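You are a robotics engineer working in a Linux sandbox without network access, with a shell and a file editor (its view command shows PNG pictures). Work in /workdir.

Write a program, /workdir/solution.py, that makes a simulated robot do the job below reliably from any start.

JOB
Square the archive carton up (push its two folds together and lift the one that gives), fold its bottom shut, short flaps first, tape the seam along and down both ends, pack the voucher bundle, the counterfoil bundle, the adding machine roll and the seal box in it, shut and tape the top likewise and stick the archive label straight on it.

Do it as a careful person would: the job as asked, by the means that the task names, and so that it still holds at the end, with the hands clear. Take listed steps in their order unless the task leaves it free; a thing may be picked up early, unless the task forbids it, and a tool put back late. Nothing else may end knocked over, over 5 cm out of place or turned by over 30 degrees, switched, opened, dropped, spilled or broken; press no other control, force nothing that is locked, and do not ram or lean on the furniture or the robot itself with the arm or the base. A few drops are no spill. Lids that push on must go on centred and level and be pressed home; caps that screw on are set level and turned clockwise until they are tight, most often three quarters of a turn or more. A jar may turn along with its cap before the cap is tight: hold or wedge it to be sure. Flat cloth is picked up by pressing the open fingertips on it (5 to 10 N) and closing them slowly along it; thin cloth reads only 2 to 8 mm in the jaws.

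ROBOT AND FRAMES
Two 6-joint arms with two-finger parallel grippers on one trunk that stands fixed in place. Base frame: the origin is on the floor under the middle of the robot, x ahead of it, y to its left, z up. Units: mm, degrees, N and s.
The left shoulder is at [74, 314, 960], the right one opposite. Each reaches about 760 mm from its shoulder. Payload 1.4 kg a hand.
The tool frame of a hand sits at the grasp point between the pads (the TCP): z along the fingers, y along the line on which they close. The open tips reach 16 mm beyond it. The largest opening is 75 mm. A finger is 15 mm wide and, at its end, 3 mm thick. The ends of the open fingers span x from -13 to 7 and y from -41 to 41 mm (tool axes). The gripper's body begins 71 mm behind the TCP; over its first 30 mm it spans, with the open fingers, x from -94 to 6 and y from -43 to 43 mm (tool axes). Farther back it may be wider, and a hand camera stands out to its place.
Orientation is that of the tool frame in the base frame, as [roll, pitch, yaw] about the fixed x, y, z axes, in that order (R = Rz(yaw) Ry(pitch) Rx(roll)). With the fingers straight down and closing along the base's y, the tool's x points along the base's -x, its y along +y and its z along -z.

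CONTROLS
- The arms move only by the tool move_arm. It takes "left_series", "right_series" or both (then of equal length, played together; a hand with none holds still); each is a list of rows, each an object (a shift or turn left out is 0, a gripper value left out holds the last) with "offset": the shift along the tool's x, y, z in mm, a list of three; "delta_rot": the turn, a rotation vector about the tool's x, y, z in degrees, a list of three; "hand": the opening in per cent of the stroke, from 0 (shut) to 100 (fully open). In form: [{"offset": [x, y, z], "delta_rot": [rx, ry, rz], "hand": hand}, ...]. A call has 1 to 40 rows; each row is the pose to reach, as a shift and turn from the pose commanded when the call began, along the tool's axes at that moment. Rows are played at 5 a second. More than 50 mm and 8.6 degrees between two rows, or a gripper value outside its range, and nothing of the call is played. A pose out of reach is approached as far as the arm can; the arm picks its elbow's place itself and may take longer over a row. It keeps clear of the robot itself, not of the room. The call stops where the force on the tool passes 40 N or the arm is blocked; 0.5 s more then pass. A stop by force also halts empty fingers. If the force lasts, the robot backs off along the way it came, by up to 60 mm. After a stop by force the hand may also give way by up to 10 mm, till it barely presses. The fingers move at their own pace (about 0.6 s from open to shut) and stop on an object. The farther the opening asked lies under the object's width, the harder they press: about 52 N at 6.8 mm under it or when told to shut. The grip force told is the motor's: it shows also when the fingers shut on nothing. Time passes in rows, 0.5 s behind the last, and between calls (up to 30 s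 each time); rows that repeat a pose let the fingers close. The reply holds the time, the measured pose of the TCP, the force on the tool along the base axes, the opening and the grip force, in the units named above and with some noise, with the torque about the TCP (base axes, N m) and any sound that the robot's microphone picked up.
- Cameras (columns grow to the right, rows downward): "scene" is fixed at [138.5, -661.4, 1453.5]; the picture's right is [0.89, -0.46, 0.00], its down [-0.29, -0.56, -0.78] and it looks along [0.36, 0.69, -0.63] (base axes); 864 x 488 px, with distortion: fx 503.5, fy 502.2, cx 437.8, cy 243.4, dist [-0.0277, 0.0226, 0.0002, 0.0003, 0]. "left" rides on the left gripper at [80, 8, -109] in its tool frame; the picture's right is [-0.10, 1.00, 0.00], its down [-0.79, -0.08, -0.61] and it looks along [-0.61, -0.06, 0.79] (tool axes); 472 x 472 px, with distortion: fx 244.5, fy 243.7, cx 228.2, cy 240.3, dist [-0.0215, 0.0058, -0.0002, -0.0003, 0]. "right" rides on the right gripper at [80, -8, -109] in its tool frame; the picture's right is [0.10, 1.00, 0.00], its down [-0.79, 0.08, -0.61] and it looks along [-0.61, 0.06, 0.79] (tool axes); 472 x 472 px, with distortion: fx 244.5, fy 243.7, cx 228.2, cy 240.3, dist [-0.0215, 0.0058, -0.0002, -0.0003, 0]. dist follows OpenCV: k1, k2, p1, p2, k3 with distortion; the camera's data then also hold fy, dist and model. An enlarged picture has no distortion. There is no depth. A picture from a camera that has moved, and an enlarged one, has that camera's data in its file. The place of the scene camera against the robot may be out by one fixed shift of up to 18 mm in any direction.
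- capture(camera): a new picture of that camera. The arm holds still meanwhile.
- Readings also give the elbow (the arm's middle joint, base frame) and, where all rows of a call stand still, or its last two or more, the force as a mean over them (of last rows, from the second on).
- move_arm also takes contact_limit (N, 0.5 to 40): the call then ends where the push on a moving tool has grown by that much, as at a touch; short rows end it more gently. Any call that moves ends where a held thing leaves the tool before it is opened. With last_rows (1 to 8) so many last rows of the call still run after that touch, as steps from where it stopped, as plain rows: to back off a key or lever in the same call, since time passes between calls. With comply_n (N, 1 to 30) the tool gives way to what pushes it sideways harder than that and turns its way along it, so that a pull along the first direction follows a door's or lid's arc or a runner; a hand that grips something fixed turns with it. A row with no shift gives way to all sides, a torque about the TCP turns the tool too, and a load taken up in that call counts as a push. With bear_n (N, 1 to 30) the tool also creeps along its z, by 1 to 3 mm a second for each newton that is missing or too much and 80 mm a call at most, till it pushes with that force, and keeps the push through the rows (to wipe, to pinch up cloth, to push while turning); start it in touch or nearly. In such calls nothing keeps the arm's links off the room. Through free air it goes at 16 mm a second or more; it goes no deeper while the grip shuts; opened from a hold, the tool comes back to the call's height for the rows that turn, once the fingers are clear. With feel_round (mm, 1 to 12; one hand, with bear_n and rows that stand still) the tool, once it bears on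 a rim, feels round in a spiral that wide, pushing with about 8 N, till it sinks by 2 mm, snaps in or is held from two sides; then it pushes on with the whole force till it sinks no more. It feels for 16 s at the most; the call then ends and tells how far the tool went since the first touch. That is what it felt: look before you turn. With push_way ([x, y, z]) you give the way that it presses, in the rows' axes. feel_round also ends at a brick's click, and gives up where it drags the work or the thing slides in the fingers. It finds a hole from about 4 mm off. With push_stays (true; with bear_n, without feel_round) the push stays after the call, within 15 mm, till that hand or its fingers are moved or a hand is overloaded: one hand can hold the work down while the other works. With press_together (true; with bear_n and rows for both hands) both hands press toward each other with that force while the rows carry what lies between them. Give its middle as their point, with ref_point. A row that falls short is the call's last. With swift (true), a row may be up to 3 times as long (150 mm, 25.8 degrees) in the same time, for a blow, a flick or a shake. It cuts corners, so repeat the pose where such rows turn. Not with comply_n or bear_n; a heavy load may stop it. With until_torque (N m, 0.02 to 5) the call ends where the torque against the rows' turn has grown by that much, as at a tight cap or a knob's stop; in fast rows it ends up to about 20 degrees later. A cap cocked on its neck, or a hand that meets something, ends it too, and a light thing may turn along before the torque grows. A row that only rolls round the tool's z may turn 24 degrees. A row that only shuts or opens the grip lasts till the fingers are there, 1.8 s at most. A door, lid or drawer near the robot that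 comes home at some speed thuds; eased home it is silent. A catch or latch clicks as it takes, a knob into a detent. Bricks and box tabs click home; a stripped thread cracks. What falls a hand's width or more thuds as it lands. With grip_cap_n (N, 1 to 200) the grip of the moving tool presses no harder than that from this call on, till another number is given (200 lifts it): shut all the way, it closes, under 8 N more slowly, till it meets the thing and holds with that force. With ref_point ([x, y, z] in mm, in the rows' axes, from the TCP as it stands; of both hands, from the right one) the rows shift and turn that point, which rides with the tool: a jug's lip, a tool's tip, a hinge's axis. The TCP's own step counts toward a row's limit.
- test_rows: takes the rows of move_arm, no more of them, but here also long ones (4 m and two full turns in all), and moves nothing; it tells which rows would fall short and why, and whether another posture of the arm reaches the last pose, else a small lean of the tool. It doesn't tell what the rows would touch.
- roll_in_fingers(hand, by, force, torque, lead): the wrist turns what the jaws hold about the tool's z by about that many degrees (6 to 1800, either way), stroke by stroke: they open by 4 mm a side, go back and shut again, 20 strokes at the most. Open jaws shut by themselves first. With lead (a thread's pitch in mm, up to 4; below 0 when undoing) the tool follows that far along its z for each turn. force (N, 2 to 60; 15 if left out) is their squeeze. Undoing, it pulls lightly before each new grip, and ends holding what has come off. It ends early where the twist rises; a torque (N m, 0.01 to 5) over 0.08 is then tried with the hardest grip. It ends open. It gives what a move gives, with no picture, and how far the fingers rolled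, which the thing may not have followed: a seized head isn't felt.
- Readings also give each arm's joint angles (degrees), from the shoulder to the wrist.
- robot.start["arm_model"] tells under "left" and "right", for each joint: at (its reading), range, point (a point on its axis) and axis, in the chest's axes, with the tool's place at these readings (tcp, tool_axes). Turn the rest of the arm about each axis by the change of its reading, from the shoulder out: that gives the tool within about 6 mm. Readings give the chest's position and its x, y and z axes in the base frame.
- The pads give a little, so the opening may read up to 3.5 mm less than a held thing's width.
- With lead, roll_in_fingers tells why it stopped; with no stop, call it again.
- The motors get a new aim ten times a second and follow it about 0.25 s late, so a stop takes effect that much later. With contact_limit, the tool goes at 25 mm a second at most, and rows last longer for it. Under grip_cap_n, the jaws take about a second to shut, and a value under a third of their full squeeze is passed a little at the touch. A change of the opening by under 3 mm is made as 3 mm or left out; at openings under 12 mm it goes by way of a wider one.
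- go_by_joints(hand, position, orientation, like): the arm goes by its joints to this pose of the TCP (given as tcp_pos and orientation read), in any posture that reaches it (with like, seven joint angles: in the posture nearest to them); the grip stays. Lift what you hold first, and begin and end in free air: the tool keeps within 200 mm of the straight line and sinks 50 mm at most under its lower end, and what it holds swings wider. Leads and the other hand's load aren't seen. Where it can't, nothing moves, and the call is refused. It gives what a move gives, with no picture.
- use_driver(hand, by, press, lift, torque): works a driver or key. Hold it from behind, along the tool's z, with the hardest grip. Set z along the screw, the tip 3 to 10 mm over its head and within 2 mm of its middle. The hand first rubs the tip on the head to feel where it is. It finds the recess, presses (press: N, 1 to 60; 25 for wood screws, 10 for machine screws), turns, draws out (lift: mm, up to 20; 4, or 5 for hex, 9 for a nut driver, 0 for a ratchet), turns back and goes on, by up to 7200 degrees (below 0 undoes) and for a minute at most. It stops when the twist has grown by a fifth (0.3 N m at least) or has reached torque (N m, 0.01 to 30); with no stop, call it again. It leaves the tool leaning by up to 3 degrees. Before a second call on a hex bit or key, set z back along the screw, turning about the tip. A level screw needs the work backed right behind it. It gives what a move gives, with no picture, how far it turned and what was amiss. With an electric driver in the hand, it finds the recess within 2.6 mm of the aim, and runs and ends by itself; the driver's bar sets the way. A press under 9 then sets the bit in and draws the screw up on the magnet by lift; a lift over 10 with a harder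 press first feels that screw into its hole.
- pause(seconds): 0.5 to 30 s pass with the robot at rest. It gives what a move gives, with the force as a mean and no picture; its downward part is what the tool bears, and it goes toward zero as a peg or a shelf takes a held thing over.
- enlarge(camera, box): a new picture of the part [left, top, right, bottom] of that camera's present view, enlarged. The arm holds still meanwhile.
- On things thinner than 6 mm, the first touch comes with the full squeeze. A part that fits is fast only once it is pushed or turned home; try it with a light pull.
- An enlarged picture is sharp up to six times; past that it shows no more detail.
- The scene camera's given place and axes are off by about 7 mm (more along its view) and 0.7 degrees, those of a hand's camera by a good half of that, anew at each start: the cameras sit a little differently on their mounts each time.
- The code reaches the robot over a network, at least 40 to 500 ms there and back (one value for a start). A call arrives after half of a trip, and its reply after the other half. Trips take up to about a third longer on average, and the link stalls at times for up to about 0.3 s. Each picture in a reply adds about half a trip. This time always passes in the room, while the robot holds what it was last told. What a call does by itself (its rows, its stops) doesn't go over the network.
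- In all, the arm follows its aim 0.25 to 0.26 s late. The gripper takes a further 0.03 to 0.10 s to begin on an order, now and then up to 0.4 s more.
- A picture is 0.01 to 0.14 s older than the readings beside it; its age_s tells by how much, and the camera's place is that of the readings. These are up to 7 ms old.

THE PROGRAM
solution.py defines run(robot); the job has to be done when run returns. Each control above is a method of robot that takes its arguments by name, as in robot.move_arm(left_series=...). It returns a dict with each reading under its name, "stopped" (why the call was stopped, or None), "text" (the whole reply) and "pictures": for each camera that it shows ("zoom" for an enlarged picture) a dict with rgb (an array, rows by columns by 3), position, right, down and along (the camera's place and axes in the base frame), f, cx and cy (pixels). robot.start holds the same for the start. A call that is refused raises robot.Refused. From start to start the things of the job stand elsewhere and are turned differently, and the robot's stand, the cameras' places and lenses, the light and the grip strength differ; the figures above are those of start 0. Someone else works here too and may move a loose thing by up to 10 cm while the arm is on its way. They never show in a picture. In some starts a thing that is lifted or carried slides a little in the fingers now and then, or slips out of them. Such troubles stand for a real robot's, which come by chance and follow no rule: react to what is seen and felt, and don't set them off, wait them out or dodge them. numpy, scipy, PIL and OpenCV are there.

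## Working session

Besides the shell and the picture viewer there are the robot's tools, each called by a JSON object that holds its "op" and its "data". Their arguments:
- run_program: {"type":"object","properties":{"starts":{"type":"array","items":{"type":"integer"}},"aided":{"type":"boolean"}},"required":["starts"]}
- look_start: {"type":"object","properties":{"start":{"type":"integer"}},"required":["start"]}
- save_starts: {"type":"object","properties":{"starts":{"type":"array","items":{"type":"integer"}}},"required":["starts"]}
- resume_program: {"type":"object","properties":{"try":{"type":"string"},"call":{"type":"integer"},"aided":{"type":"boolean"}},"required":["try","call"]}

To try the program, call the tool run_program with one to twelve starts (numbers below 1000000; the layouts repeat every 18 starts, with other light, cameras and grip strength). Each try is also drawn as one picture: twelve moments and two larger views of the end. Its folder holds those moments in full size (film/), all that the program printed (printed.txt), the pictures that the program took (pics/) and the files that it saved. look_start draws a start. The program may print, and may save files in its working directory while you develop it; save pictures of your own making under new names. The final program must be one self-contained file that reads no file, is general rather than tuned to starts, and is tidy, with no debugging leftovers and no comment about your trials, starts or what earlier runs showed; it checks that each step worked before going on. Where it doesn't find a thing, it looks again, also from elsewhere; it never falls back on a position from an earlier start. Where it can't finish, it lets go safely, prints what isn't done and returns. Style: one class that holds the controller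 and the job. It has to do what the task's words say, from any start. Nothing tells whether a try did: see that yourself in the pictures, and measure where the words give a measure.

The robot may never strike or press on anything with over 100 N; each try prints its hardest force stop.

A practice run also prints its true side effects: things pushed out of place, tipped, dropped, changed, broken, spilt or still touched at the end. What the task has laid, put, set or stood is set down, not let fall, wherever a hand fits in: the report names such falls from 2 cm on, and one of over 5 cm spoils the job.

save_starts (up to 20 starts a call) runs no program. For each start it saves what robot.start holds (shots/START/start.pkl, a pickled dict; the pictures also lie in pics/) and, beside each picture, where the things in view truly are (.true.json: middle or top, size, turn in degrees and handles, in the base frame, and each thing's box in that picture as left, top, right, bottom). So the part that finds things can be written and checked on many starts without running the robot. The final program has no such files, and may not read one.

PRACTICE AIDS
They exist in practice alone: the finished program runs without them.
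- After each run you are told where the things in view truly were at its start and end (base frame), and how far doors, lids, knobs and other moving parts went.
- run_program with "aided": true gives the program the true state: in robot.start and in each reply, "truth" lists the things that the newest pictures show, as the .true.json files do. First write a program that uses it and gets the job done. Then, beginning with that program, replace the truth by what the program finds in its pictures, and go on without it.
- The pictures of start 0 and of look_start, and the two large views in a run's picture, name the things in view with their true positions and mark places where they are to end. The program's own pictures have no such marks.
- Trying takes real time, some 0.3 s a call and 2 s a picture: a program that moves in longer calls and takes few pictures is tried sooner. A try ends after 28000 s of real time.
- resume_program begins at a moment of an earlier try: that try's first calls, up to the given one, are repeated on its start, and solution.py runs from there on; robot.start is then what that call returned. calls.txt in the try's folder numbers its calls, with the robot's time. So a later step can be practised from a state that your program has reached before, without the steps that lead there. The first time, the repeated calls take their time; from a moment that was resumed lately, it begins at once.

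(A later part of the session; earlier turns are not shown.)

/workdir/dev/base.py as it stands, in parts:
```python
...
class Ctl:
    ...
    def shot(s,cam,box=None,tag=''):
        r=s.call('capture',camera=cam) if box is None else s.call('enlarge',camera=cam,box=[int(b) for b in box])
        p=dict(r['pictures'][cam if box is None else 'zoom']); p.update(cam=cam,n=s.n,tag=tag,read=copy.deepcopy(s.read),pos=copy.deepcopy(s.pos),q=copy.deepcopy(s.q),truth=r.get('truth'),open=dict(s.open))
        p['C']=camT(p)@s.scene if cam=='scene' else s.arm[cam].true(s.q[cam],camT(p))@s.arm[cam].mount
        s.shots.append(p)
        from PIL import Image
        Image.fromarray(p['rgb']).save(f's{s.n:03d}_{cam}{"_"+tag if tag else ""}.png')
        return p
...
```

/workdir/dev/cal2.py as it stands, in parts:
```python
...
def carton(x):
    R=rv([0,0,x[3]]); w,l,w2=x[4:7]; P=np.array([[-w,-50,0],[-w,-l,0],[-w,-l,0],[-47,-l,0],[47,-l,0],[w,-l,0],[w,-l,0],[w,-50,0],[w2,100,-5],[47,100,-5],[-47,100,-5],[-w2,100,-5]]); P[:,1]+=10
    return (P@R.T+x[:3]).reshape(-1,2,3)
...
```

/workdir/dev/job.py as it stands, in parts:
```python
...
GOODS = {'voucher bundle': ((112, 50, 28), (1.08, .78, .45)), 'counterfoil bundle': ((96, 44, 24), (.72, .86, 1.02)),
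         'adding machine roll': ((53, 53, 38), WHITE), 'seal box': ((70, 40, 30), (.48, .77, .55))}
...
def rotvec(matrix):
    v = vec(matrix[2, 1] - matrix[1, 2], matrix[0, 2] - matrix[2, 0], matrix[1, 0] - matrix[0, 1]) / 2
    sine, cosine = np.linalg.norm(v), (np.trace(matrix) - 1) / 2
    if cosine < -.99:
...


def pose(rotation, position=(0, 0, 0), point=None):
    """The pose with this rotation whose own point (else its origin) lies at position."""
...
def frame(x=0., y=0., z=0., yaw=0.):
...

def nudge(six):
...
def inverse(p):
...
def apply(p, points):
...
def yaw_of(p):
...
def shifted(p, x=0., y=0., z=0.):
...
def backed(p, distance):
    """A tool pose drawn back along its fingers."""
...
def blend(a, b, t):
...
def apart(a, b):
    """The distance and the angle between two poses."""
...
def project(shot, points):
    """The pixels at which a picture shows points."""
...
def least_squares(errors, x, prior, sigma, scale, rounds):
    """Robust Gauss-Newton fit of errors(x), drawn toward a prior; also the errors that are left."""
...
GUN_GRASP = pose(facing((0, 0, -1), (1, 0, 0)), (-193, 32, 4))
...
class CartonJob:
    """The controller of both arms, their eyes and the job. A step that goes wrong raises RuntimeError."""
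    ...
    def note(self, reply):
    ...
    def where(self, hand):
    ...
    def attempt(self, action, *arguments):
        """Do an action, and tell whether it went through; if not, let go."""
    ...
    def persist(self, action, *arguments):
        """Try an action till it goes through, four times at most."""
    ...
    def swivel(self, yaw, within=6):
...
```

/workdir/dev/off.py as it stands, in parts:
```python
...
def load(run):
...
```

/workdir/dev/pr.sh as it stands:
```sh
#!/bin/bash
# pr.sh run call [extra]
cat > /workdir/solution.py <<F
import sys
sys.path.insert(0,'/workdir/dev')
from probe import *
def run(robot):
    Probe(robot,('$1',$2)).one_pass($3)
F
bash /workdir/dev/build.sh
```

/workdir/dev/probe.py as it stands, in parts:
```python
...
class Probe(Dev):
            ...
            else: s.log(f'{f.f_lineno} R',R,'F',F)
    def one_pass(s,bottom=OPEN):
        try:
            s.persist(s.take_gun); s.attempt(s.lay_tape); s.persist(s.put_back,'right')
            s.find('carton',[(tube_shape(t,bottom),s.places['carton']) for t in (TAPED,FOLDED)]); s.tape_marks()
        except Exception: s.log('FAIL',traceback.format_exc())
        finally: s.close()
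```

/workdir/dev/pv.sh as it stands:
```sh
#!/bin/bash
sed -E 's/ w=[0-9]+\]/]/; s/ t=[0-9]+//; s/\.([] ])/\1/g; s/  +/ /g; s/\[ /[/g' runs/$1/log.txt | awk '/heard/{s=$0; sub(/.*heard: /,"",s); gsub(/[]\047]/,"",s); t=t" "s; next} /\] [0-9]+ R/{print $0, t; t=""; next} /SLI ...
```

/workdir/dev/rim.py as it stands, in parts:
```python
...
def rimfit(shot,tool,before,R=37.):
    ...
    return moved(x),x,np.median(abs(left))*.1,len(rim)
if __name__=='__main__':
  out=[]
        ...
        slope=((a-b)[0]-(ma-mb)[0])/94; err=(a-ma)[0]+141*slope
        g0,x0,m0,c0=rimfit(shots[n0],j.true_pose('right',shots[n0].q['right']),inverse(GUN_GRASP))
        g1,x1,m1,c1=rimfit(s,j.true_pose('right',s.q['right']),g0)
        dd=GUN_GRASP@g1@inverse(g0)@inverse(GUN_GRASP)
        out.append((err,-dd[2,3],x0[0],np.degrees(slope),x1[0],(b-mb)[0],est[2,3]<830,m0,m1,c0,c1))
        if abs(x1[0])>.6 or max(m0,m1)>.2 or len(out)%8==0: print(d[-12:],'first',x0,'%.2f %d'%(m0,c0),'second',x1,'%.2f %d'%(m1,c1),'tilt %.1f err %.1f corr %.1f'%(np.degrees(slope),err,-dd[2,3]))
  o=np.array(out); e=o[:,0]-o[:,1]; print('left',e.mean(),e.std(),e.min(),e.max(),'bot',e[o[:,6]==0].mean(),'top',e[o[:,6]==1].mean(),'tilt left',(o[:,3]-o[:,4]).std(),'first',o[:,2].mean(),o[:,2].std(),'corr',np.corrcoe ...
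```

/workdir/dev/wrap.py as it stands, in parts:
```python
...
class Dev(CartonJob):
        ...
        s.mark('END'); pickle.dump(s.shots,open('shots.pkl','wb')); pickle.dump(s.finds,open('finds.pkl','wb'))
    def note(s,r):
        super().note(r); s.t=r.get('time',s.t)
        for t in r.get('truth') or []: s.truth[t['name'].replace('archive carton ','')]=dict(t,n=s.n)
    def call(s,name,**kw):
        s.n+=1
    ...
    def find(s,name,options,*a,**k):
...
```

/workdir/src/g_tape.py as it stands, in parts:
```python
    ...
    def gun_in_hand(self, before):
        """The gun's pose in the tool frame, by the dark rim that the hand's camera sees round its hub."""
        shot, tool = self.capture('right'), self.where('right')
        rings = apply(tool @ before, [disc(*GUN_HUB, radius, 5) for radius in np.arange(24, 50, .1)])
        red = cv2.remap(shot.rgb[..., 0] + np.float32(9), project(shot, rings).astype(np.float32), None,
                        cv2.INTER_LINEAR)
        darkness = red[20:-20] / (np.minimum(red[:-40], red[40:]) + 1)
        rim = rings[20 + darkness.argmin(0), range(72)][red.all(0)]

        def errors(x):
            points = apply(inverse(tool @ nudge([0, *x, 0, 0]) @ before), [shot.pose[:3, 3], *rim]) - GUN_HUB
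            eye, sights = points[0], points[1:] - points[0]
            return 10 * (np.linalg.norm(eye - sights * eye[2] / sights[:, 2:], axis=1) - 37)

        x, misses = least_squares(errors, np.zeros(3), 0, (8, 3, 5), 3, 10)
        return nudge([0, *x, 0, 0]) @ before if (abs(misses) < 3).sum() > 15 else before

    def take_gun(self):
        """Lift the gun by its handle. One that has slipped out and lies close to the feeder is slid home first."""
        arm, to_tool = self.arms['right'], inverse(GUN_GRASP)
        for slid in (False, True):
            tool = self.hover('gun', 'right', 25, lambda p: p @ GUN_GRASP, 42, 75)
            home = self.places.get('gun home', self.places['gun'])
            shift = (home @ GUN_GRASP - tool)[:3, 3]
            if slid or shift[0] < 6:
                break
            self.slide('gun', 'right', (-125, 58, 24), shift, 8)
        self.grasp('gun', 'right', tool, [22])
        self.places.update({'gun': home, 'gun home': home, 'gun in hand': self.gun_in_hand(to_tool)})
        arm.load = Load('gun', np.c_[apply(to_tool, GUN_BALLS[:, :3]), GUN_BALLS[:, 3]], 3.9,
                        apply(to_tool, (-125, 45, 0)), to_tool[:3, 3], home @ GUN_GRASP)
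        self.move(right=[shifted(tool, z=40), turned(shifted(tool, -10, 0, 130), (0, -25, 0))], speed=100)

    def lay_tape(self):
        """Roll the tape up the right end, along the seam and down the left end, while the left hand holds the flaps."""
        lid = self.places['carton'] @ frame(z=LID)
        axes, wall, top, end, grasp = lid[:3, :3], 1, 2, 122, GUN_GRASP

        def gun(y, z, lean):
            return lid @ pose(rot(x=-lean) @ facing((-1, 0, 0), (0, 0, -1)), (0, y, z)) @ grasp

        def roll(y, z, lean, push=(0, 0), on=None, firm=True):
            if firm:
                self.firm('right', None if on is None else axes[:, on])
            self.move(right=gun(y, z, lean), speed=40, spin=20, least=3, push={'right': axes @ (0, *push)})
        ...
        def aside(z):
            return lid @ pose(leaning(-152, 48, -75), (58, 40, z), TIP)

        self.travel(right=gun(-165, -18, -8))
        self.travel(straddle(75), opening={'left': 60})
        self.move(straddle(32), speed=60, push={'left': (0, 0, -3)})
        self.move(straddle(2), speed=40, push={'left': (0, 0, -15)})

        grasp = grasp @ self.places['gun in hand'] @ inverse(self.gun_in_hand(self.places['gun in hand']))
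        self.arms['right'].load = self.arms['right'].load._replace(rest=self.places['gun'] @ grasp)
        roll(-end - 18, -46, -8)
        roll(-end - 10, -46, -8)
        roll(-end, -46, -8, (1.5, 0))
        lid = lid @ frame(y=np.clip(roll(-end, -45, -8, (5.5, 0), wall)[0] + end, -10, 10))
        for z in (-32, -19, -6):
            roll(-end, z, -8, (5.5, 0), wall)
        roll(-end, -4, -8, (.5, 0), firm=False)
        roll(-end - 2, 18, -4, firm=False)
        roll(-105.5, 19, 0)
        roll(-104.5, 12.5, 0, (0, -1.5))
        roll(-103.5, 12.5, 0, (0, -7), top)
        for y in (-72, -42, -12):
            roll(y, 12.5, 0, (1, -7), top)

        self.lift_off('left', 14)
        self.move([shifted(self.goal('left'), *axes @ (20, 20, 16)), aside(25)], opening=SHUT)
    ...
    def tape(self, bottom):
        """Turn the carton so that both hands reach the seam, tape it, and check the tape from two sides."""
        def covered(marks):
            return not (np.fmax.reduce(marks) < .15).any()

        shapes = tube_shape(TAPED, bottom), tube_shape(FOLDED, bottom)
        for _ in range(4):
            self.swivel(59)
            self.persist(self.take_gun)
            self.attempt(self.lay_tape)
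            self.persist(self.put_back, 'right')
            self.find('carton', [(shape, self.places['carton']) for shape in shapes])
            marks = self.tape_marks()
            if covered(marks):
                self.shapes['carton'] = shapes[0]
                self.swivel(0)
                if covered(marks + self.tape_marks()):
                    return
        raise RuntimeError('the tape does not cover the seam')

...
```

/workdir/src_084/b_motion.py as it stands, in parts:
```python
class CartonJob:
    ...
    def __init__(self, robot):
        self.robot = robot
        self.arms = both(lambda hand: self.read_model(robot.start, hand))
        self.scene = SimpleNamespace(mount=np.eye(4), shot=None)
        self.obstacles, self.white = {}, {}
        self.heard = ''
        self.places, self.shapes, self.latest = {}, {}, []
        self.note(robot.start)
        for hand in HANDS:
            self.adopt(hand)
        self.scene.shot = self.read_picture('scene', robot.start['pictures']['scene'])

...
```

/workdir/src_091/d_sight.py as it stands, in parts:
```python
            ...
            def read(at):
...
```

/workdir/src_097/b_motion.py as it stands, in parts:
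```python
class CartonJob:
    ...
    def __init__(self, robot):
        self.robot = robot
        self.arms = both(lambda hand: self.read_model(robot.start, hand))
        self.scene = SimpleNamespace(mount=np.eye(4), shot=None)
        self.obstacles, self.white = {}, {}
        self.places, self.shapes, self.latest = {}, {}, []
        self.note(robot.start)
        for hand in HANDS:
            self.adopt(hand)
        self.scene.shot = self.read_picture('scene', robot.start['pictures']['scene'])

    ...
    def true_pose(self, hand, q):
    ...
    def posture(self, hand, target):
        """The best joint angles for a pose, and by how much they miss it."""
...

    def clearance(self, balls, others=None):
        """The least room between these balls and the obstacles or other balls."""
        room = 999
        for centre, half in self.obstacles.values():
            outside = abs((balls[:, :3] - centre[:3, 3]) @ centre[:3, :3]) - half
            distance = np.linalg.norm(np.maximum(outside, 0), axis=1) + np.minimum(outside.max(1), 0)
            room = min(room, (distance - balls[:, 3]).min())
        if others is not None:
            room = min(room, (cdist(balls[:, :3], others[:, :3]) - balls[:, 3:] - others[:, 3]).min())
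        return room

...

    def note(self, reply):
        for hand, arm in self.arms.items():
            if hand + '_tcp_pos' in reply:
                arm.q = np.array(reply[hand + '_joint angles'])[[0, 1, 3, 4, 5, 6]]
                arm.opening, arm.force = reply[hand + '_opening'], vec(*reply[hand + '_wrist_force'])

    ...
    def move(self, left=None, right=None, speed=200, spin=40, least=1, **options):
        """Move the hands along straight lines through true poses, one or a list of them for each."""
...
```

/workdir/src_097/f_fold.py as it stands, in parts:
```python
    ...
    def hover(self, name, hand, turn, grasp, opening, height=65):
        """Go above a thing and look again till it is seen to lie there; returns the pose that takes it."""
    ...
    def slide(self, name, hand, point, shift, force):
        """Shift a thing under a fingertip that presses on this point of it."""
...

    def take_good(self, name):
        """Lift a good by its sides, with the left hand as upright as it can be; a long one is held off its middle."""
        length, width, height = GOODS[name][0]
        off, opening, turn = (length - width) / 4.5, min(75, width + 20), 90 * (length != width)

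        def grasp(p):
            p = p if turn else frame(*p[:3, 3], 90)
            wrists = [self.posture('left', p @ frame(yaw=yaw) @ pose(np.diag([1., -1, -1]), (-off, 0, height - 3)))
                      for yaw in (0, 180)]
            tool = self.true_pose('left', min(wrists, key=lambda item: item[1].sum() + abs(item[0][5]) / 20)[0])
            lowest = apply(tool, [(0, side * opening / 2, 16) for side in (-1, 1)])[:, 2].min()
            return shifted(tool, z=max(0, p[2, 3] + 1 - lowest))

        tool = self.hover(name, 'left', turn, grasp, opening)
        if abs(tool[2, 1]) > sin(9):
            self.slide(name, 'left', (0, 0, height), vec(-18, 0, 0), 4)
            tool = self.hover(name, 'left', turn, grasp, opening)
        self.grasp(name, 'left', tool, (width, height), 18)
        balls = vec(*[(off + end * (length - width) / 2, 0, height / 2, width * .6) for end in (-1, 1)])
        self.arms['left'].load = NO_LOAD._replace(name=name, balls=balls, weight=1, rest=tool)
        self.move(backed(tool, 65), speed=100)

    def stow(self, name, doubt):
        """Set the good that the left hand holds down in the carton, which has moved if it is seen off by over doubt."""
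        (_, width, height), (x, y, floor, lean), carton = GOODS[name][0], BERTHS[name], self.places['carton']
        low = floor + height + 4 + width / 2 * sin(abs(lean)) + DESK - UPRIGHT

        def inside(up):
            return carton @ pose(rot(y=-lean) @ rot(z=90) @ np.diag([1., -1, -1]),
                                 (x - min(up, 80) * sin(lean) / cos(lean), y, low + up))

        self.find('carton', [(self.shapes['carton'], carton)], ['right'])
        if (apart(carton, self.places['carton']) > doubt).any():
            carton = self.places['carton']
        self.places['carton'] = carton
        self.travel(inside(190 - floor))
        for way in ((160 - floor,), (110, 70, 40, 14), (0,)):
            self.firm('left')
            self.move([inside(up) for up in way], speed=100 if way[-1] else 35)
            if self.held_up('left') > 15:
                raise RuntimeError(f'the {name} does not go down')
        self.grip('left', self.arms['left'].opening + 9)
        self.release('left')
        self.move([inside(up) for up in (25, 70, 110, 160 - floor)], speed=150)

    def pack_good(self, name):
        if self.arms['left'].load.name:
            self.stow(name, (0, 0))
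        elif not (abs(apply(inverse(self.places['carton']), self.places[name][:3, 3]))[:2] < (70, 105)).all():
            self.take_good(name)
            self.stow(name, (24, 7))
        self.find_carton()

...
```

```bash
cd /workdir; python - <<'E'
def sub(f,a,b):
    s=open(f).read(); assert s.count(a)==1,(f,a,s.count(a)); open(f,'w').write(s.replace(a,b))
g='src/g_tape.py'
sub(g,'''np.arange(24, 50, .1)])
        red = cv2.remap(shot.rgb[..., 0] + np.float32(9), project(shot, rings).astype(np.float32), None,
                        cv2.INTER_LINEAR)
        darkness = red[20:-20] / (np.minimum(red[:-40], red[40:]) + 1)
        rim = rings[20 + darkness.argmin(0), range(72)][red.all(0)]
''','''np.arange(17, 53, .1)])
        red = cv2.GaussianBlur(shot.rgb[..., 0] + np.float32(9), (0, 0), 1)
        red = cv2.remap(red, project(shot, rings).astype(np.float32), None, cv2.INTER_LINEAR)
        shade = (red[20:-20] + 1) / (np.minimum(red[:-40], red[40:]) + 1)
        rim = rings[20 + shade.argmin(0), range(72)][shade.min(0) < .7]
''')
sub(g,"        x, misses = least_squares(errors, np.zeros(3), 0, (8, 3, 5), 3, 10)\n        return nudge([0, *x, 0, 0]) @ before if (abs(misses) < 3).sum() > 15 else before",
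"        x = np.zeros(3)\n        for scale in (20, 3):\n            x, misses = least_squares(errors, x, 0, (8, 3, 5), scale, 6)\n        return nudge([0, *x, 0, 0]) @ before if (abs(misses) < 3).sum() > 15 else before")
E
bash dev/build.sh; cat > /tmp/t1.py <<'E'
import sys,pickle,glob,re; sys.path.insert(0,'/workdir/dev')
from wrap import *
from rim import rimfit
o=[]
for d in sorted(glob.glob('/workdir/runs/097_start*')+glob.glob('/workdir/runs/099_start*')):
    log=open(d+'/log.txt').read(); st=pickle.load(open(d+'/state.pkl','rb')); shots={s.n:s for s in pickle.load(open(d+'/shots.pkl','rb'))}
    for n in map(int,re.findall(r'\[(\d+) t=[^\]]*\] SLIDE',log)):
        k=max(x for x in st if x<n); j=CartonJob.__new__(CartonJob); j.__dict__.update(st[k]); s=shots[n]; j.arms['right'].q=s.q['right']; j.capture=lambda h:s
        a=j.gun_in_hand(inverse(GUN_GRASP))
        o.append([apart(a,rimfit(s,j.where('right'),inverse(GUN_GRASP))[0])[0]]+[apart(a,j.gun_in_hand(nudge([0,t,0,x,0,0])@inverse(GUN_GRASP)))[0] for t,x in ((8,0),(-8,0),(12,0),(-12,0),(16,0),(0,6),(0,-6))])
o=np.array(o); print(len(o),o.max(0),np.median(o,0),(o>3).sum(0))
E
python /tmp/t1.py; sed -i 's/g0,x0,m0,c0=rimfit/g0,x0,m0,c0=fit/; s/g1,x1,m1,c1=rimfit/g1,x1,m1,c1=fit/' dev/rim.py; python - <<'E'
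s=open('/workdir/dev/rim.py').read()
s=s.replace("if __name__","""def fit(shot,tool,before):
    j=CartonJob.__new__(CartonJob); j.capture=lambda h:shot; j.where=lambda h:tool
    g=j.gun_in_hand(before); d=g@inverse(before); return g,np.r_[rotvec(d[:3,:3])[1:],d[0,3]],float(g is before),0
if __name__""").replace("abs(x1[0])>.6 or max(m0,m1)>.2 or len(out)%8==0","abs(x1[0])>2 or max(m0,m1)>.2")
open('/workdir/dev/rim.py','w').write(s)
E
python dev/rim.py 096 097 099
```

```text
100 [0.7 0.8 0.8 1.  0.8 2.5 1.3 1.1] [0.2 0.2 0.2 0.3 0.3 0.4 0.2 0.3] [0 0 0 0 0 0 0 0]
097_start132 first [-2.  -0.4 -0.5] 0.00 0 second [-5.3  0.6  1.1] 0.00 0 tilt 4.8 err 19.1 corr 17.8
097_start175 first [-0.3 -0.2  0.8] 0.00 0 second [-3.4  0.1 -1.2] 0.00 0 tilt 3.7 err 12.0 corr 11.3
097_start175 first [3.6 0.2 0.3] 0.00 0 second [-2.9 -0.6 -0.9] 0.00 0 tilt 1.0 err -0.2 corr 9.8
left -0.04470555058257292 4.007847101696686 -10.816704310249182 8.4191596989117 bot -0.9190167544122042 top 0.9424200021283013 tilt left 1.488183980130179 first -0.40820060874340003 1.4085171848278177 corr -0.3538028929677212 -0.005150296550397038 [0. 0. 0. 0.] [0. 0. 0. 0.]
```

```bash
cd /workdir; python - <<'E'
def sub(f,a,b):
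    s=open(f).read(); assert s.count(a)==1,(f,a,s.count(a)); open(f,'w').write(s.replace(a,b))
g='src/g_tape.py'
sub(g,'''        self.places.update({'gun': home, 'gun home': home, 'gun in hand': self.gun_in_hand(to_tool)})
''','''        # While the gun still lies there, most of what the camera sees amiss is the camera's own error.
        self.places.update({'gun': home, 'gun home': home, 'gun held': blend(to_tool, self.gun_in_hand(to_tool), .7)})
''')
sub(g,"grasp = grasp @ self.places['gun in hand'] @ inverse(self.gun_in_hand(self.places['gun in hand']))","grasp = grasp @ self.places['gun held'] @ inverse(self.gun_in_hand(self.places['gun held']))")
sub('dev/probe.py',"    def one_pass","""    def note(s,r):
        if 'heard' in r['text'] and not hasattr(s,'told'): s.told=1; s.log('AIM keys',[(k,r[k]) for k in r if not k.startswith(('left','right','text','pictures','truth','chest'))])
        super().note(r)
    def one_pass""")
E
bash dev/pr.sh 096_start141 132
```

```text
(no output)
```

{"op": "resume_program", "data": {"try": "096_start141", "call": 132, "aided": true}}

```text
start 141: the program ran to its end; ended at 476 s after 105 calls; force stops 0; side effects: none; picture: runs/101_start141/film.png
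truly, at the start (base frame, mm): archive carton middle [500.0, 95.0, 752.0], turned -71.0 degrees; voucher bundle middle [469.0, 326.0, 776.0], turned -93.0 degrees; archive carton inside top [462.0, 82.0, 828.0], turned -71.0 degrees; counterfoil bundle middle [666.0, 316.0, 774.0], turned -93.0 degrees; adding machine roll middle [570.0, 365.0, 781.0], turned -93.0 degrees; seal box middle [565.0, 277.0, 777.0], turned -93.0 degrees; archive label middle [443.0, -292.0, 837.0], turned -91.0 degrees; archive carton back bottom flap middle [469.0, -74.0, 761.0], turned to 0.0 degrees (shut 90.0, open 0.0); archive carton front bottom flap middle [421.0, 67.0, 752.0], turned to 0.0 degrees (shut 90.0, open 0.0); archive carton left bottom flap middle [413.0, 102.0, 758.0], turned to 0.0 degrees (shut 90.0, open 0.0); archive carton right bottom flap middle [484.0, -106.0, 754.0], turned to -0.0 degrees (shut 90.0, open 0.0); archive carton back wall middle [549.0, -47.0, 761.0], turned to 178.0 degrees (shut 90.0, open 0.0); archive carton left wall middle [488.0, 128.0, 758.0], turned to 2.0 degrees (shut 90.0, open 0.0); label feeder middle [469.0, -292.0, 799.0], turned -91.0 degrees; archive carton back top flap middle [628.0, -20.0, 761.0], turned to 0.0 degrees (shut 90.0, open 0.0); archive carton front top flap middle [579.0, 122.0, 752.0], turned to 0.0 degrees (shut 90.0, open 0.0)
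truly, at the end (base frame, mm): archive carton middle [425.0, -100.0, 871.0], turned -30.0 degrees; voucher bundle middle [469.0, 326.0, 776.0], turned -93.0 degrees; archive carton inside top [463.0, -33.0, 911.0], turned -30.0 degrees; counterfoil bundle middle [666.0, 316.0, 774.0], turned -93.0 degrees; adding machine roll middle [570.0, 365.0, 781.0], turned -93.0 degrees; seal box middle [565.0, 277.0, 777.0], turned -93.0 degrees; archive label middle [443.0, -292.0, 837.0], turned -91.0 degrees; archive carton left bottom flap middle [401.0, 0.0, 911.0], turned to 92.7 degrees (shut 90.0, open 0.0); archive carton front bottom flap middle [444.0, -67.0, 917.0], turned to 90.3 degrees (shut 90.0, open 0.0); archive carton left wall middle [369.0, 21.0, 871.0], turned to 87.4 degrees (shut 90.0, open 0.0); archive carton back bottom flap middle [488.0, -3.0, 917.0], turned to 90.4 degrees (shut 90.0, open 0.0); archive carton back wall middle [507.0, 30.0, 871.0], turned to 92.6 degrees (shut 90.0, open 0.0); archive carton right bottom flap middle [530.0, -70.0, 912.0], turned to 92.5 degrees (shut 90.0, open 0.0); label feeder middle [469.0, -292.0, 799.0], turned -91.0 degrees; archive carton left top flap middle [369.0, 21.0, 792.0], turned to 0.0 degrees (shut 90.0, open 0.0); archive carton right wall middle [563.0, -91.0, 871.0], turned to 87.4 degrees (shut 90.0, open 0.0)
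truly, parts that move: archive carton back bottom flap turns from 90 (shut) to 0 (open) degrees: 0 at the start, 0 to 90.4 on the way, 90.4 at the end; archive carton front bottom flap turns from 90 (shut) to 0 (open) degrees: 0 at the start, 0 to 90.4 on the way, 90.3 at the end; archive carton left bottom flap turns from 90 (shut) to 0 (open) degrees: 0 at the start, 0 to 92.7 on the way, 92.7 at the end; archive carton right bottom flap turns from 90 (shut) to 0 (open) degrees: -0 at the start, -0 to 92.5 on the way, 92.5 at the end; archive carton back wall turns from 90 (shut) to 0 (open) degrees: 178 at the start, 92.6 to 178 on the way, 92.6 at the end; archive carton left wall turns from 90 (shut) to 0 (open) degrees: 2 at the start, 2 to 87.4 on the way, 87.4 at the end; archive carton back top flap turns from 90 (shut) to 0 (open) degrees: 0 at the start, -0.2 to 0.8 on the way, 0 at the end; archive carton front top flap turns from 90 (shut) to 0 (open) degrees: 0 at the start, 0 to 0.9 on the way, 0.9 at the end
```

```bash
cd /workdir; bash dev/pv.sh 101_start141 | sed 's/ l92.*age 0 0//; s/ F \[[^]]*\]//'
```

```text
[142] SLIDE roller [1.2 1.5 2.9] turn -1.0 score 0.00
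[147] 1462 R [-5 -163 -20] TRUE [-1 -161 -16] lean -8 tilt 0.7 box [-1 -7 -0] -0 90 b61.2 f61.4 
[149] 1463 R [-5 -163 -20] TRUE [-4 -162 -16] lean -8 tilt 0.2 box [-1 -7 -0] -0 90 b89.8 f90.4 
[150] SLIDE roller [-0.9 -2.2 -1.2] turn 0.0 score 0.00
[152] 1467 R [-2 -141 -50] TRUE [-4 -145 -50] lean -8 tilt 0.2 box [-1 -7 -0] -0 90 b89.8 f90.4 
[154] 1468 R [1 -131 -48] TRUE [-3 -135 -48] lean -7 tilt -0.1 box [-1 -7 -0] -0 90 b89.8 f90.4 
[156] 1469 R [0 -124 -45] TRUE [-5 -130 -46] lean -6 tilt 0.2 box [-1 -7 -0] -0 90 b89.8 f90.4 
[158] 1470 R [0 -120 -45] TRUE [-5 -129 -46] lean -6 tilt 0.2 box [-1 -7 -0] -0 90 b89.8 f90.4  [157 AIM keys [(stopped, None), (time, 357.5), (heard, rip) rip
[160] 1472 R [-0 -120 -37] TRUE [-6 -128 -38] lean -7 tilt -0.1 box [-1 -7 1] -0 90 b89.9 f90.4  rip
[162] 1472 R [-1 -119 -19] TRUE [-7 -130 -22] lean -6 tilt -0.3 box [-1 -6 1] -0 90 b90.1 f90.4 
[164] 1472 R [0 -118 -7] TRUE [-5 -129 -10] lean -6 tilt -0.3 box [-2 -5 2] -0 90 b90.4 f90.4  rip
[166] 1473 R [0 -124 -4] TRUE [-3 -131 -5] lean -5 tilt 0.3 box [-2 -6 -0] -0 90 b90.2 f90.4 
[168] 1474 R [-4 -121 10] TRUE [-7 -125 11] lean -3 tilt -0.9 box [-2 -6 -0] -0 90 b90.2 f90.4 
[170] 1475 R [0 -104 21] TRUE [-1 -107 20] lean 1 tilt 0.4 box [-2 -6 -0] -0 90 b90.2 f90.4 
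[172] 1476 R [-0 -102 13] TRUE [-1 -106 12] lean 1 tilt 0.4 box [-2 -6 -0] -0 90 b90.3 f90.4 
[174] 1477 R [0 -100 11] TRUE [-3 -103 13] lean 1 tilt 0.1 box [-2 -6 -0] -0 90 b90.3 f90.4  rip
[176] 1479 R [-0 -62 11] TRUE [-2 -69 12] lean 1 tilt 0.1 box [-2 -6 -0] -0 90 b90.3 f90.4  rip
[178] 1479 R [-1 -37 12] TRUE [-1 -44 12] lean 1 tilt 0.4 box [-2 -6 -0] -0 90 b90.3 f90.4  rip
[180] 1479 R [0 -10 12] TRUE [-1 -16 12] lean 1 tilt 0.4 box [-2 -6 -0] -0 90 b90.3 f90.4  rip
[183] 1482 R [0 -10 13] TRUE [-1 -16 12] lean 1 tilt 0.4 box [-2 -6 -0] -0 90 b90.3 f90.4 
[185] 1483 R [0 -10 12] TRUE [-0 -13 13] lean 1 tilt 0.6 box [-2 -6 -0] -0 90 b90.3 f90.4 
[187] 1484 R [0 -10 12] TRUE [0 -14 13] lean 1 tilt 0.9 box [-2 -6 -0] -0 90 b90.3 f90.4 
[189] 1486 R [-0 9 12] TRUE [-5 5 12] lean 6 tilt -0.4 box [-2 -6 -0] -0 90 b90.3 f90.4  rip
[191] 1486 R [-0 48 13] TRUE [-3 44 12] lean 9 tilt 0.1 box [-2 -6 -0] -0 90 b90.3 f90.4  rip
[193] 1486 R [0 79 12] TRUE [-1 72 13] lean 20 tilt 0.3 box [-2 -6 -0] -0 90 b90.3 f90.4  rip, rip
[195] 1486 R [-2 90 12] TRUE [-4 85 12] lean 33 tilt -0.3 box [-2 -6 -0] -0 90 b90.3 f90.4 
[197] 1486 R [-2 97 12] TRUE [-3 92 13] lean 49 tilt -0.0 box [-2 -6 -0] -0 90 b90.3 f90.4  rip
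[199] 1486 R [-1 102 12] TRUE [-4 97 12] lean 49 tilt -0.3 box [-2 -6 -0] -0 90 b90.3 f90.4 
[201] 1486 R [-1 106 12] TRUE [-4 100 12] lean 49 tilt -0.8 box [-2 -6 -0] -0 90 b90.3 f90.4 
[203] 1487 R [1 111 16] TRUE [-0 108 12] lean 49 tilt 0.5 box [-2 -6 -0] -0 90 b90.3 f90.4 
[205] 1489 R [1 126 -10] TRUE [-0 123 -14] lean 48 tilt -0.0 box [-2 -6 -0] -0 90 b90.3 f90.4 
[207] 1491 R [-1 123 -8] TRUE [1 123 -12] lean 49 tilt 0.5 box [-2 -6 -0] -0 90 b90.4 f90.4 
[209] 1493 R [-2 119 -6] TRUE [-3 123 -11] lean 48 tilt -0.3 box [-2 -6 -0] -0 90 b90.4 f90.4  rip
[211] 1493 R [-0 119 -19] TRUE [-0 123 -25] lean 49 tilt -0.0 box [-2 -6 -0] -0 90 b90.4 f90.4  rip
[213] 1493 R [-3 120 -33] TRUE [-3 122 -38] lean 53 tilt -0.1 box [-2 -6 -0] -0 90 b90.4 f90.4 
[215] 1493 R [-3 120 -45] TRUE [-2 122 -49] lean 54 tilt -0.1 box [-2 -7 -0] -0 90 b90.4 f90.3  rip
[217] 1494 R [-4 122 -50] TRUE [-3 125 -54] lean 40 tilt 0.2 box [-2 -7 -0] -0 90 b90.4 f90.3  snap
[219] 1495 R [-2 126 -48] TRUE [-5 130 -54] lean 30 tilt -0.7 box [-2 -7 -0] -0 90 b90.4 f90.3 
[221] 1496 R [-5 154 -38] TRUE [-7 153 -43] lean 31 tilt -1.2 box [-2 -7 -0] -0 90 b90.4 f90.3 
[223] 1497 R [-1 164 70] TRUE [-5 167 65] lean 26 tilt -0.7 box [-2 -7 -0] -0 90 b90.4 f90.3 
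[226] 1499 R [-1 164 70] TRUE [-5 166 65] lean 26 tilt -0.7 box [-2 -7 -0] -0 90 b90.4 f90.3 
[237] FOUND carton 0 [456.7 -31.3 871.3] 60.0 err [-6.3 2.9] 0.0 age 0
[237] TAPE [89.2 84.5 86.3 70.2 62.7 78.2 nan 97.7]
```

```bash
cd /workdir; python - <<'E'
import glob,re,collections
cnt=collections.Counter()
for d in sorted(sum((glob.glob(f'/workdir/runs/{r}_start*') for r in ('096','097','099')),[])):
    log=open(d+'/log.txt').read()
    for part in log.split('MARK take_gun')[1:]:
        seq=[];h=''
        for l in part.split('\n'):
            if 'heard' in l: h=l
            elif 'lay_tape:' in l: seq.append(h.count('rip')); h=''
            elif 'TAPE' in l: break
        if len(seq)<20: continue
        k=(sum(seq[2:9]),sum(seq[9:17]))
        cnt[k]+=1
        if k[0]<2 or k[1]<3: print(d[-12:],seq)
print(sorted(cnt.items()))
E
```

```text
[((2, 4), 3), ((3, 3), 6), ((3, 4), 48), ((4, 3), 5), ((4, 4), 3), ((4, 5), 1)]
```

```bash
cd /workdir; python - <<'E'
def sub(f,a,b):
    s=open(f).read(); assert s.count(a)==1,(f,a,s.count(a)); open(f,'w').write(s.replace(a,b))
g='src/g_tape.py'; f='src/f_fold.py'; m='src/b_motion.py'
sub(g,'''    def lay_tape(self):''','''    def lay_tape(self, across):''')
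sub(g,"lid = self.places['carton'] @ frame(z=LID)\n        axes","lid = self.places['carton'] @ frame(across, 0, LID)\n        axes")
sub(g,'''        roll(-end - 18, -46, -8)
''','''        self.heard = ''
        roll(-end - 18, -46, -8)
''')
sub(g,'''        roll(-end, -4, -8, (.5, 0), firm=False)
''','''        if 'rip' not in self.heard:
            raise RuntimeError('no tape comes off the roll')
        roll(-end, -4, -8, (.5, 0), firm=False)
''')
sub(g,'''        for _ in range(4):
            self.swivel(59)
            self.persist(self.take_gun)
            self.attempt(self.lay_tape)
''','''        for across in (0, 0, 7, -7, 0):
            self.swivel(59)
            self.persist(self.take_gun)
            self.attempt(self.lay_tape, across)
''')
sub(m,"self.places, self.shapes, self.latest = {}, {}, []","self.places, self.shapes, self.latest, self.heard = {}, {}, [], ''")
sub(m,'''    def note(self, reply):
''','''    def note(self, reply):
        self.heard += str(reply.get('heard', ''))
''')
sub(m,'''    def clearance(self, balls, others=None):
        """The least room between these balls and the obstacles or other balls."""
        room = 999
        for centre, half in self.obstacles.values():
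''','''    def clearance(self, balls, others=None, names=None):
        """The least room between these balls and the obstacles, or those named, or other balls."""
        room = 999
        for centre, half in map(self.obstacles.get, self.obstacles if names is None else names):
''')
s=open(f).read()
i=s.index('    def take_good'); j=s.index('    def stow')
s=s[:i]+'''    def take_good(self, name):
        """Lift a good by its sides where the others leave room; a long one off its middle, to lie left in the carton."""
        length, width, height = GOODS[name][0]
        opening, turn, beside = min(75, width + 20), 90 * (length != width), self.unpacked() - {name}
        ways = ([(yaw, part * (length - width)) for part in (.22, .38, .08) for yaw in (0, 180)] if turn else
                [(yaw, 0) for yaw in (90, 270, 45, 135, 225, 315, 0, 180)])

        def grasp(p):
            options = []
            for rank, (yaw, off) in enumerate(ways):
                wrist = frame(*p[:3, 3], yaw + yaw_of(p) * bool(turn)) @ pose(rot(x=180), (-off, 0, height - 3))
                q, miss = self.posture('left', wrist)
                squeeze = max(0, 3 - self.clearance(self.balls('left', q, opening), names=beside))
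                options.append((miss.sum() + abs(q[5] - self.arms['left'].q[5]) / 20 + 3 * squeeze + rank // 2 * 3, q))
            tool = self.true_pose('left', min(options, key=lambda item: item[0])[1])
            lowest = apply(tool, [(0, side * opening / 2, 16) for side in (-1, 1)])[:, 2].min()
            return shifted(tool, z=max(0, p[2, 3] + 1 - lowest))

        tool = self.hover(name, 'left', turn, grasp, opening)
        if abs(tool[2, 1]) > sin(9):
            self.slide(name, 'left', (0, 0, height), vec(-18, 0, 0), 4)
            tool = self.hover(name, 'left', turn, grasp, opening)
        self.grasp(name, 'left', tool, (width, height), 18)
        off = (inverse(tool) @ self.places[name])[0, 3]
        balls = vec(*[(off + end * (length - width) / 2, 0, height / 2, width * .6) for end in (-1, 1)])
        self.arms['left'].load = NO_LOAD._replace(name=name, balls=balls, weight=1, rest=tool)
        self.move(backed(tool, 65), speed=100)

'''+s[j:]
i=s.index('    def pack_good')
s=s[:i]+'''    def unpacked(self):
        """The goods that were last seen or left outside the carton."""
        inward = inverse(self.places['carton'])
        return {name for name in GOODS if name in self.obstacles or (abs(inward @ self.places[name])[:2, 3] > (70, 105)).any()}

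'''+s[i:]
open(f,'w').write(s)
E
sed -n '/def pack_good/,$p' src/f_fold.py
```

```text
    def pack_good(self, name):
        if self.arms['left'].load.name:
            self.stow(name, (0, 0))
        elif not (abs(apply(inverse(self.places['carton']), self.places[name][:3, 3]))[:2] < (70, 105)).all():
            self.take_good(name)
            self.stow(name, (24, 7))
        self.find_carton()

    def pack(self):
        for name in GOODS:
            self.persist(self.pack_good, name)
```

```bash
cd /workdir; python - <<'E'
def sub(f,a,b):
    s=open(f).read(); assert s.count(a)==1,(f,a,s.count(a)); open(f,'w').write(s.replace(a,b))
f='src/f_fold.py'
s=open(f).read(); i=s.index('    def unpacked'); j=s.index('    def pack_good'); open(f,'w').write(s[:i]+s[j:])
sub(f,'''        """Lift a good by its sides where the others leave room; a long one off its middle, to lie left in the carton."""''',
'''        """Lift a good by its sides, where the others leave room; a long one is held off its middle."""''')
sub(f,'''        opening, turn, beside = min(75, width + 20), 90 * (length != width), self.unpacked() - {name}
''','''        opening, turn = min(75, width + 20), 90 * (length != width)
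        beside = [other for other in GOODS if other != name and other in self.obstacles]
''')
sub(f,'''        self.grasp(name, 'left', tool, (width, height), 18)
''','''        if not self.attempt(self.grasp, name, 'left', tool, (width, height), 18):
            for other in beside:
                self.find(other, [(self.shapes[other], self.places[other])], ['left'], 90)
            raise RuntimeError(f'the {name} is not in the fingers')
''')
E
bash dev/build.sh; cat > /tmp/t2.py <<'E'
import sys,pickle,glob,re; sys.path.insert(0,'/workdir/dev')
from wrap import *
class Stop(Exception): pass
for d in sys.argv[1:]:
    d='/workdir/runs/'+d; log=open(d+'/log.txt').read(); st=pickle.load(open(d+'/state.pkl','rb'))
    marks=re.findall(r'\[(\d+) t=[^\]]*\] MARK (voucher bundle|counterfoil bundle|adding machine roll|seal box)',log)
    for n,name in marks:
        j=CartonJob.__new__(CartonJob); j.__dict__.update(st[int(n)])
        def hover(nm,hand,turn,grasp,opening):
            t=time.time(); tool=grasp(j.places[nm]); q=j.posture('left',tool)[0]
            beside=[o for o in GOODS if o!=nm and o in j.obstacles]
            print(d[-12:],n,nm[:7],j.places[nm][:2,3],'%.0f'%yaw_of(j.places[nm]),'off %.0f'%(inverse(tool)@j.places[nm])[0,3],'yaw %.0f q6 %.0f lean %.0f'%(yaw_of(tool),q[5],np.degrees(np.arccos(-tool[2,2]))),'room %.1f'%j.clearance(j.balls('left',q,opening),names=beside),'%.1fs'%(time.time()-t)); raise Stop
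        j.hover=hover
        try: j.take_good(name)
        except Stop: pass
E
python /tmp/t2.py 099_start189 099_start177 099_start194 099_start185 097_start132
```

```text
099_start189 216 voucher [591.7 276.3] 75 off 14 yaw 75 q6 -99 lean 1 room 31.8 0.2s
099_start189 226 voucher [592.8 278.7] 76 off 14 yaw 75 q6 -98 lean 1 room 32.9 0.2s
099_start189 239 voucher [565.1 292.3] 75 off 14 yaw 75 q6 -100 lean 0 room 8.1 0.1s
099_start189 249 voucher [565.1 290.8] 74 off 5 yaw -106 q6 68 lean 0 room 2.9 0.1s
099_start177 229 voucher [462.  327.5] 87 off 14 yaw 87 q6 -86 lean 0 room 16.3 0.0s
099_start177 239 voucher [461.4 329. ] 87 off 14 yaw -93 q6 78 lean 0 room 23.4 0.0s
099_start177 266 counter [656.7 316.2] -93 off 11 yaw 84 q6 -90 lean 16 room 19.4 0.2s
099_start177 299 adding  [563.3 366.5] 0 off -0 yaw 90 q6 -90 lean 0 room 44.6 0.2s
099_start177 323 seal bo [558.  277.6] -2 off 9 yaw 178 q6 4 lean 6 room 999.0 0.2s
099_start194 219 voucher [393.2 186. ] -89 off 14 yaw 91 q6 -60 lean 0 room 16.1 0.0s
099_start194 232 voucher [423.2 179.9] -90 off 5 yaw 90 q6 -63 lean 0 room 3.1 0.0s
099_start194 242 voucher [423.2 179.9] -90 off 5 yaw 90 q6 -63 lean 0 room 3.1 0.0s
099_start194 265 counter [589.3 189.8] -89 off 11 yaw -89 q6 99 lean 1 room 28.1 0.1s
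099_start194 289 adding  [492.4 232.5] 0 off 0 yaw 90 q6 -74 lean 0 room 43.6 0.1s
099_start194 312 seal bo [492.8 143.9] 1 off 7 yaw -179 q6 21 lean 0 room 999.0 0.1s
099_start185 215 voucher [649.7 257.6] -84 off 13 yaw -82 q6 96 lean 14 room 17.0 0.2s
099_start185 249 counter [460.  219.6] -80 off 11 yaw 100 q6 -63 lean 0 room 25.6 0.0s
099_start185 272 adding  [563.3 196.3] 0 off 0 yaw 90 q6 -75 lean 1 room 59.0 0.2s
099_start185 296 seal bo [547.  284.9] 10 off 8 yaw -170 q6 10 lean 4 room 999.0 0.2s
097_start132 216 voucher [399.4 318.7] -90 off 14 yaw 90 q6 -82 lean 0 room 16.5 0.0s
097_start132 239 counter [594.7 316.1] -91 off 11 yaw 89 q6 -85 lean 3 room 25.6 0.2s
097_start132 262 adding  [498.2 361.2] 0 off -0 yaw 90 q6 -91 lean 0 room 45.1 0.1s
097_start132 285 seal bo [497.1 271.9] -1 off 7 yaw 179 q6 4 lean 0 room 999.0 0.2s
```

```bash
cd /workdir; awk '/MARK pack/{k=1} k' runs/099_start189/log.txt | grep -v "^\[[0-9]* t=[0-9]* w=[0-9]*\]     " | cut -c1-170 | head -50; awk '/MARK pack/{k=1} k' runs/099_start194/log.txt | grep -v "^\[[0-9]* t=[0-9]* w=[0-9]*\]     " | grep -v travel | cut -c1-170 | head -36
```

```text
[216 t=421 w=885] MARK pack
[216 t=421 w=885] MARK voucher bundle
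[217 t=428 w=890] travel hover 8s l p[586. 262. 852.] q[ 10.  64.  36.  76.  92. -99.] dq2 r p[ 339. -374.  951.] q[-15.  10. 101.  64.  90.  -0.] dq1
[219 t=428 w=892] score 0.46 0 from guess [2.7 0.5]
[219 t=428 w=892] FOUND voucher bundle 0 [592.8 278.7 762. ] 75.5 err [-2.2 -0.3] -0.5 age 0
[220 t=431 w=893] travel hover 3s
[221 t=432 w=894] grasp:1301 l p[587. 265. 833.] lag[ 1.  1. -1.] F[-5.  1. -0.] o70 d1
[222 t=433 w=895] grasp:1304 l p[588. 265. 820.] lag[-0.  0. -1.] F[-1. -1.  0.] o70 d2
[223 t=435 w=896] grasp:1304 l p[589. 266. 804.] lag[ -0.  -0. -17.] F[-6. -0.  4.] o70 d18
[223 t=435 w=896] TROUBLE RuntimeError: the fingers landed on the voucher bundle [('pack_good', 78), ('pack_good', 1389), ('take_good', 1357)]
[224 t=436 w=898] let_go:1011 l p[589. 266. 805.] lag[-0. -1. -1.] F[-1.  0.  1.] o70 d2
[226 t=439 w=900] let_go:1015 l p[578. 268. 892.] lag[ 1. -2.  4.] F[-1. -0. -1.] o75 d4
[226 t=439 w=900] MARK voucher bundle
[227 t=440 w=901] travel hover 1s l p[587. 264. 854.] q[  9.  63.  37.  76.  92. -98.] dq2
[229 t=440 w=904] score 0.47 0 from guess [29.7  0.9]
[229 t=440 w=904] FOUND voucher bundle 0 [566.2 292.  762. ] 74.7 err [-1.8 -1. ] -0.3 age 0
[230 t=448 w=909] travel hover 7s l p[568. 304. 853.] q[-4. 64. 35. 78. 92. 68.] dq0
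[232 t=448 w=911] score 0.48 0 from guess [1.1 0. ]
[232 t=448 w=911] FOUND voucher bundle 0 [565.1 292.3 762. ] 74.7 err [-2.9 -0.7] -0.3 age 0
[233 t=450 w=912] travel hover 2s
[234 t=451 w=913] grasp:1301 l p[569. 304. 835.] lag[-1.  1. -3.] F[3. 1. 0.] o70 d3
[235 t=452 w=913] grasp:1304 l p[567. 305. 820.] lag[ 1.  0. -1.] F[-5. -1. -1.] o70 d4
[236 t=454 w=915] grasp:1304 l p[569. 306. 806.] lag[ -0.   0. -19.] F[2. 1. 6.] o70 d22
[236 t=454 w=915] TROUBLE RuntimeError: the fingers landed on the voucher bundle [('pack_good', 78), ('pack_good', 1389), ('take_good', 1357)]
[237 t=455 w=916] let_go:1011 l p[569. 306. 807.] lag[-0. -0. -1.] F[3. 0. 2.] o70 d4
[239 t=458 w=919] let_go:1015 l p[558. 307. 891.] lag[-0. -1.  6.] F[-4. -1. -1.] o75 d3
[239 t=458 w=919] MARK voucher bundle
[240 t=460 w=921] travel hover 2s l p[567. 307. 854.] q[-5. 64. 36. 77. 92. 68.] dq1
[242 t=460 w=923] score 0.50 0 from guess [1.5 0.5]
[242 t=460 w=923] FOUND voucher bundle 0 [565.1 290.8 762. ] 74.1 err [-2.9 -2.2] -0.9 age 0
[243 t=463 w=924] travel hover 3s
[244 t=464 w=925] grasp:1301 l p[567. 305. 834.] lag[ 1. -1. -3.] F[2. 1. 0.] o70 d3
[245 t=465 w=926] grasp:1304 l p[567. 304. 818.] lag[ 1. -0.  1.] F[-5. -1.  0.] o70 d2
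[246 t=466 w=927] grasp:1304 l p[569. 304. 806.] lag[ -0.   0. -19.] F[-0.  1.  5.] o70 d20
[246 t=466 w=927] TROUBLE RuntimeError: the fingers landed on the voucher bundle [('pack_good', 78), ('pack_good', 1389), ('take_good', 1357)]
[247 t=468 w=929] let_go:1011 l p[570. 302. 808.] lag[-1.  1. -2.] F[6. 0. 1.] o70 d3
[249 t=471 w=931] let_go:1015 l p[559. 302. 894.] lag[-1.  2.  3.] F[5. 1. 1.] o75 d3
[249 t=471 w=931] MARK voucher bundle
[250 t=472 w=932] travel hover 1s l p[566. 303. 854.] q[-4. 64. 36. 77. 92. 67.] dq1
[252 t=472 w=935] score 0.49 0 from guess [0.4 0. ]
[252 t=472 w=935] FOUND voucher bundle 0 [564.7 290.9 762. ] 74.1 err [-3.3 -2.1] -0.9 age 0
[253 t=474 w=936] travel hover 2s
[254 t=476 w=937] grasp:1301 l p[567. 304. 832.] lag[0. 0. 0.] F[ 5.  1. -0.] o70 d1
[255 t=477 w=938] grasp:1304 l p[568. 305. 821.] lag[ 0. -1. -2.] F[-4.  0. -1.] o70 d2
[256 t=478 w=939] grasp:1304 l p[570. 304. 806.] lag[ -1.   1. -19.] F[-1.  0.  5.] o70 d21
[256 t=478 w=939] FAIL Traceback (most recent call last):
  File "/workdir/dev/wrap.py", line 84, in go
    s.mark(f.__name__); f(); done.append(f.__name__)
                        ~^^
  File "/workdir/dev/job.py", line 1395, in pack
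[219 t=509 w=960] MARK pack
[219 t=509 w=960] MARK voucher bundle
[222 t=519 w=968] score 0.56 0 from guess [30.1  1.2]
[222 t=519 w=968] FOUND voucher bundle 0 [422.5 179.2 762. ] -90.3 err [-5.5  4.2] -0.3 age 0
[225 t=522 w=973] score 0.55 0 from guess [1.1 0.5]
[225 t=522 w=973] FOUND voucher bundle 0 [423.2 179.9 762. ] -89.8 err [-4.8  4.9] 0.2 age 0
[227 t=528 w=975] grasp:1301 l p[423. 166. 834.] lag[-0.  1. -2.] F[ 1. -0.  0.] o70 d2
[228 t=529 w=976] grasp:1304 l p[423. 166. 819.] lag[ 0. -0. -0.] F[-1. -0.  0.] o70 d2
[229 t=531 w=978] grasp:1304 l p[424. 167. 804.] lag[ -1.  -0. -17.] F[-0. -1.  9.] o70 d19
[229 t=531 w=978] TROUBLE RuntimeError: the fingers landed on the voucher bundle [('pack_good', 78), ('pack_good', 1389), ('take_good', 1357)]
[230 t=532 w=980] let_go:1011 l p[425. 167. 806.] lag[-1. -1. -1.] F[ 1. -1.  1.] o70 d3
[232 t=536 w=983] let_go:1015 l p[414. 168. 891.] lag[-0. -1.  5.] F[ 0.  0. -1.] o75 d4
[232 t=536 w=983] MARK voucher bundle
[235 t=538 w=987] score 0.53 0 from guess [0. 0.]
[235 t=538 w=987] FOUND voucher bundle 0 [423.2 179.9 762. ] -89.8 err [-4.8  4.9] 0.2 age 0
[237 t=543 w=989] grasp:1301 l p[424. 166. 834.] lag[-1.  0. -2.] F[-0.  1.  0.] o70 d2
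[238 t=545 w=990] grasp:1304 l p[423. 166. 820.] lag[ 0.  0. -1.] F[-0.  0.  0.] o70 d3
[239 t=546 w=991] grasp:1304 l p[423. 167. 804.] lag[  0.  -1. -17.] F[-2.  0.  9.] o70 d19
[239 t=546 w=991] TROUBLE RuntimeError: the fingers landed on the voucher bundle [('pack_good', 78), ('pack_good', 1389), ('take_good', 1357)]
[240 t=548 w=993] let_go:1011 l p[424. 167. 806.] lag[-1. -0. -2.] F[-1. -0.  3.] o70 d5
[242 t=552 w=997] let_go:1015 l p[413. 169. 890.] lag[ 0. -2.  6.] F[ 0.  0. -1.] o75 d4
[242 t=552 w=997] MARK voucher bundle
[245 t=554 w=1001] score 0.54 0 from guess [0.5 0.5]
[245 t=554 w=1001] FOUND voucher bundle 0 [423.6 180.3 762. ] -89.3 err [-4.4  5.3] 0.7 age 0
[247 t=559 w=1003] grasp:1301 l p[425. 166. 834.] lag[-1.  1. -2.] F[ 0. -0.  0.] o70 d3
[248 t=560 w=1004] grasp:1304 l p[424. 167. 820.] lag[ 0. -1. -1.] F[ 0. -1.  0.] o70 d3
[249 t=562 w=1005] grasp:1304 l p[423. 167. 787.] lag[ 1. -0. -0.] F[2. 0. 0.] o70 d3
[250 t=563 w=1006] grasp:1304 l p[423. 167. 786.] lag[ 1. -0.  1.] F[-1.  1. -0.] o70 d2
[252 t=568 w=1010] take_good:1360 l p[423. 167. 846.] lag[ 1. -0.  6.] F[-1.  1. -1.] o50 d7
[255 t=572 w=1018] score 0.37 0 from guess [4.  0.6]
[255 t=572 w=1018] FOUND carton 0 [441.4 -46.  797.3] 1.4 err [-0.6 -0.4] 2.4 age 0
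[255 t=572 w=1018]  carton [518.0, -47.0, 797.0] -91.0 90 255 backB=90? backT=1 backW=92 frontB=90? frontT=1 leftB=89 leftT=0 leftW=87 manila folder cover=0? rightB=89? r
[257 t=580 w=1025] stow:1378 l p[457. -46. 946.] lag[ 1. -0. -0.] F[ 4. -4.  1.] o50 d7
[258 t=583 w=1028] stow:1378 l p[472. -46. 801.] lag[-2. -0. -1.] F[ 2. -2. -1.] o50 d5
[259 t=584 w=1029] stow:1378 l p[473. -47. 787.] lag[-1.  1. -1.] F[-0.  1. -1.] o50 d4
[261 t=588 w=1032] stow:1383 l p[459. -45. 943.] lag[-1. -1.  3.] F[ 1. -2.  1.] o59 d3
```

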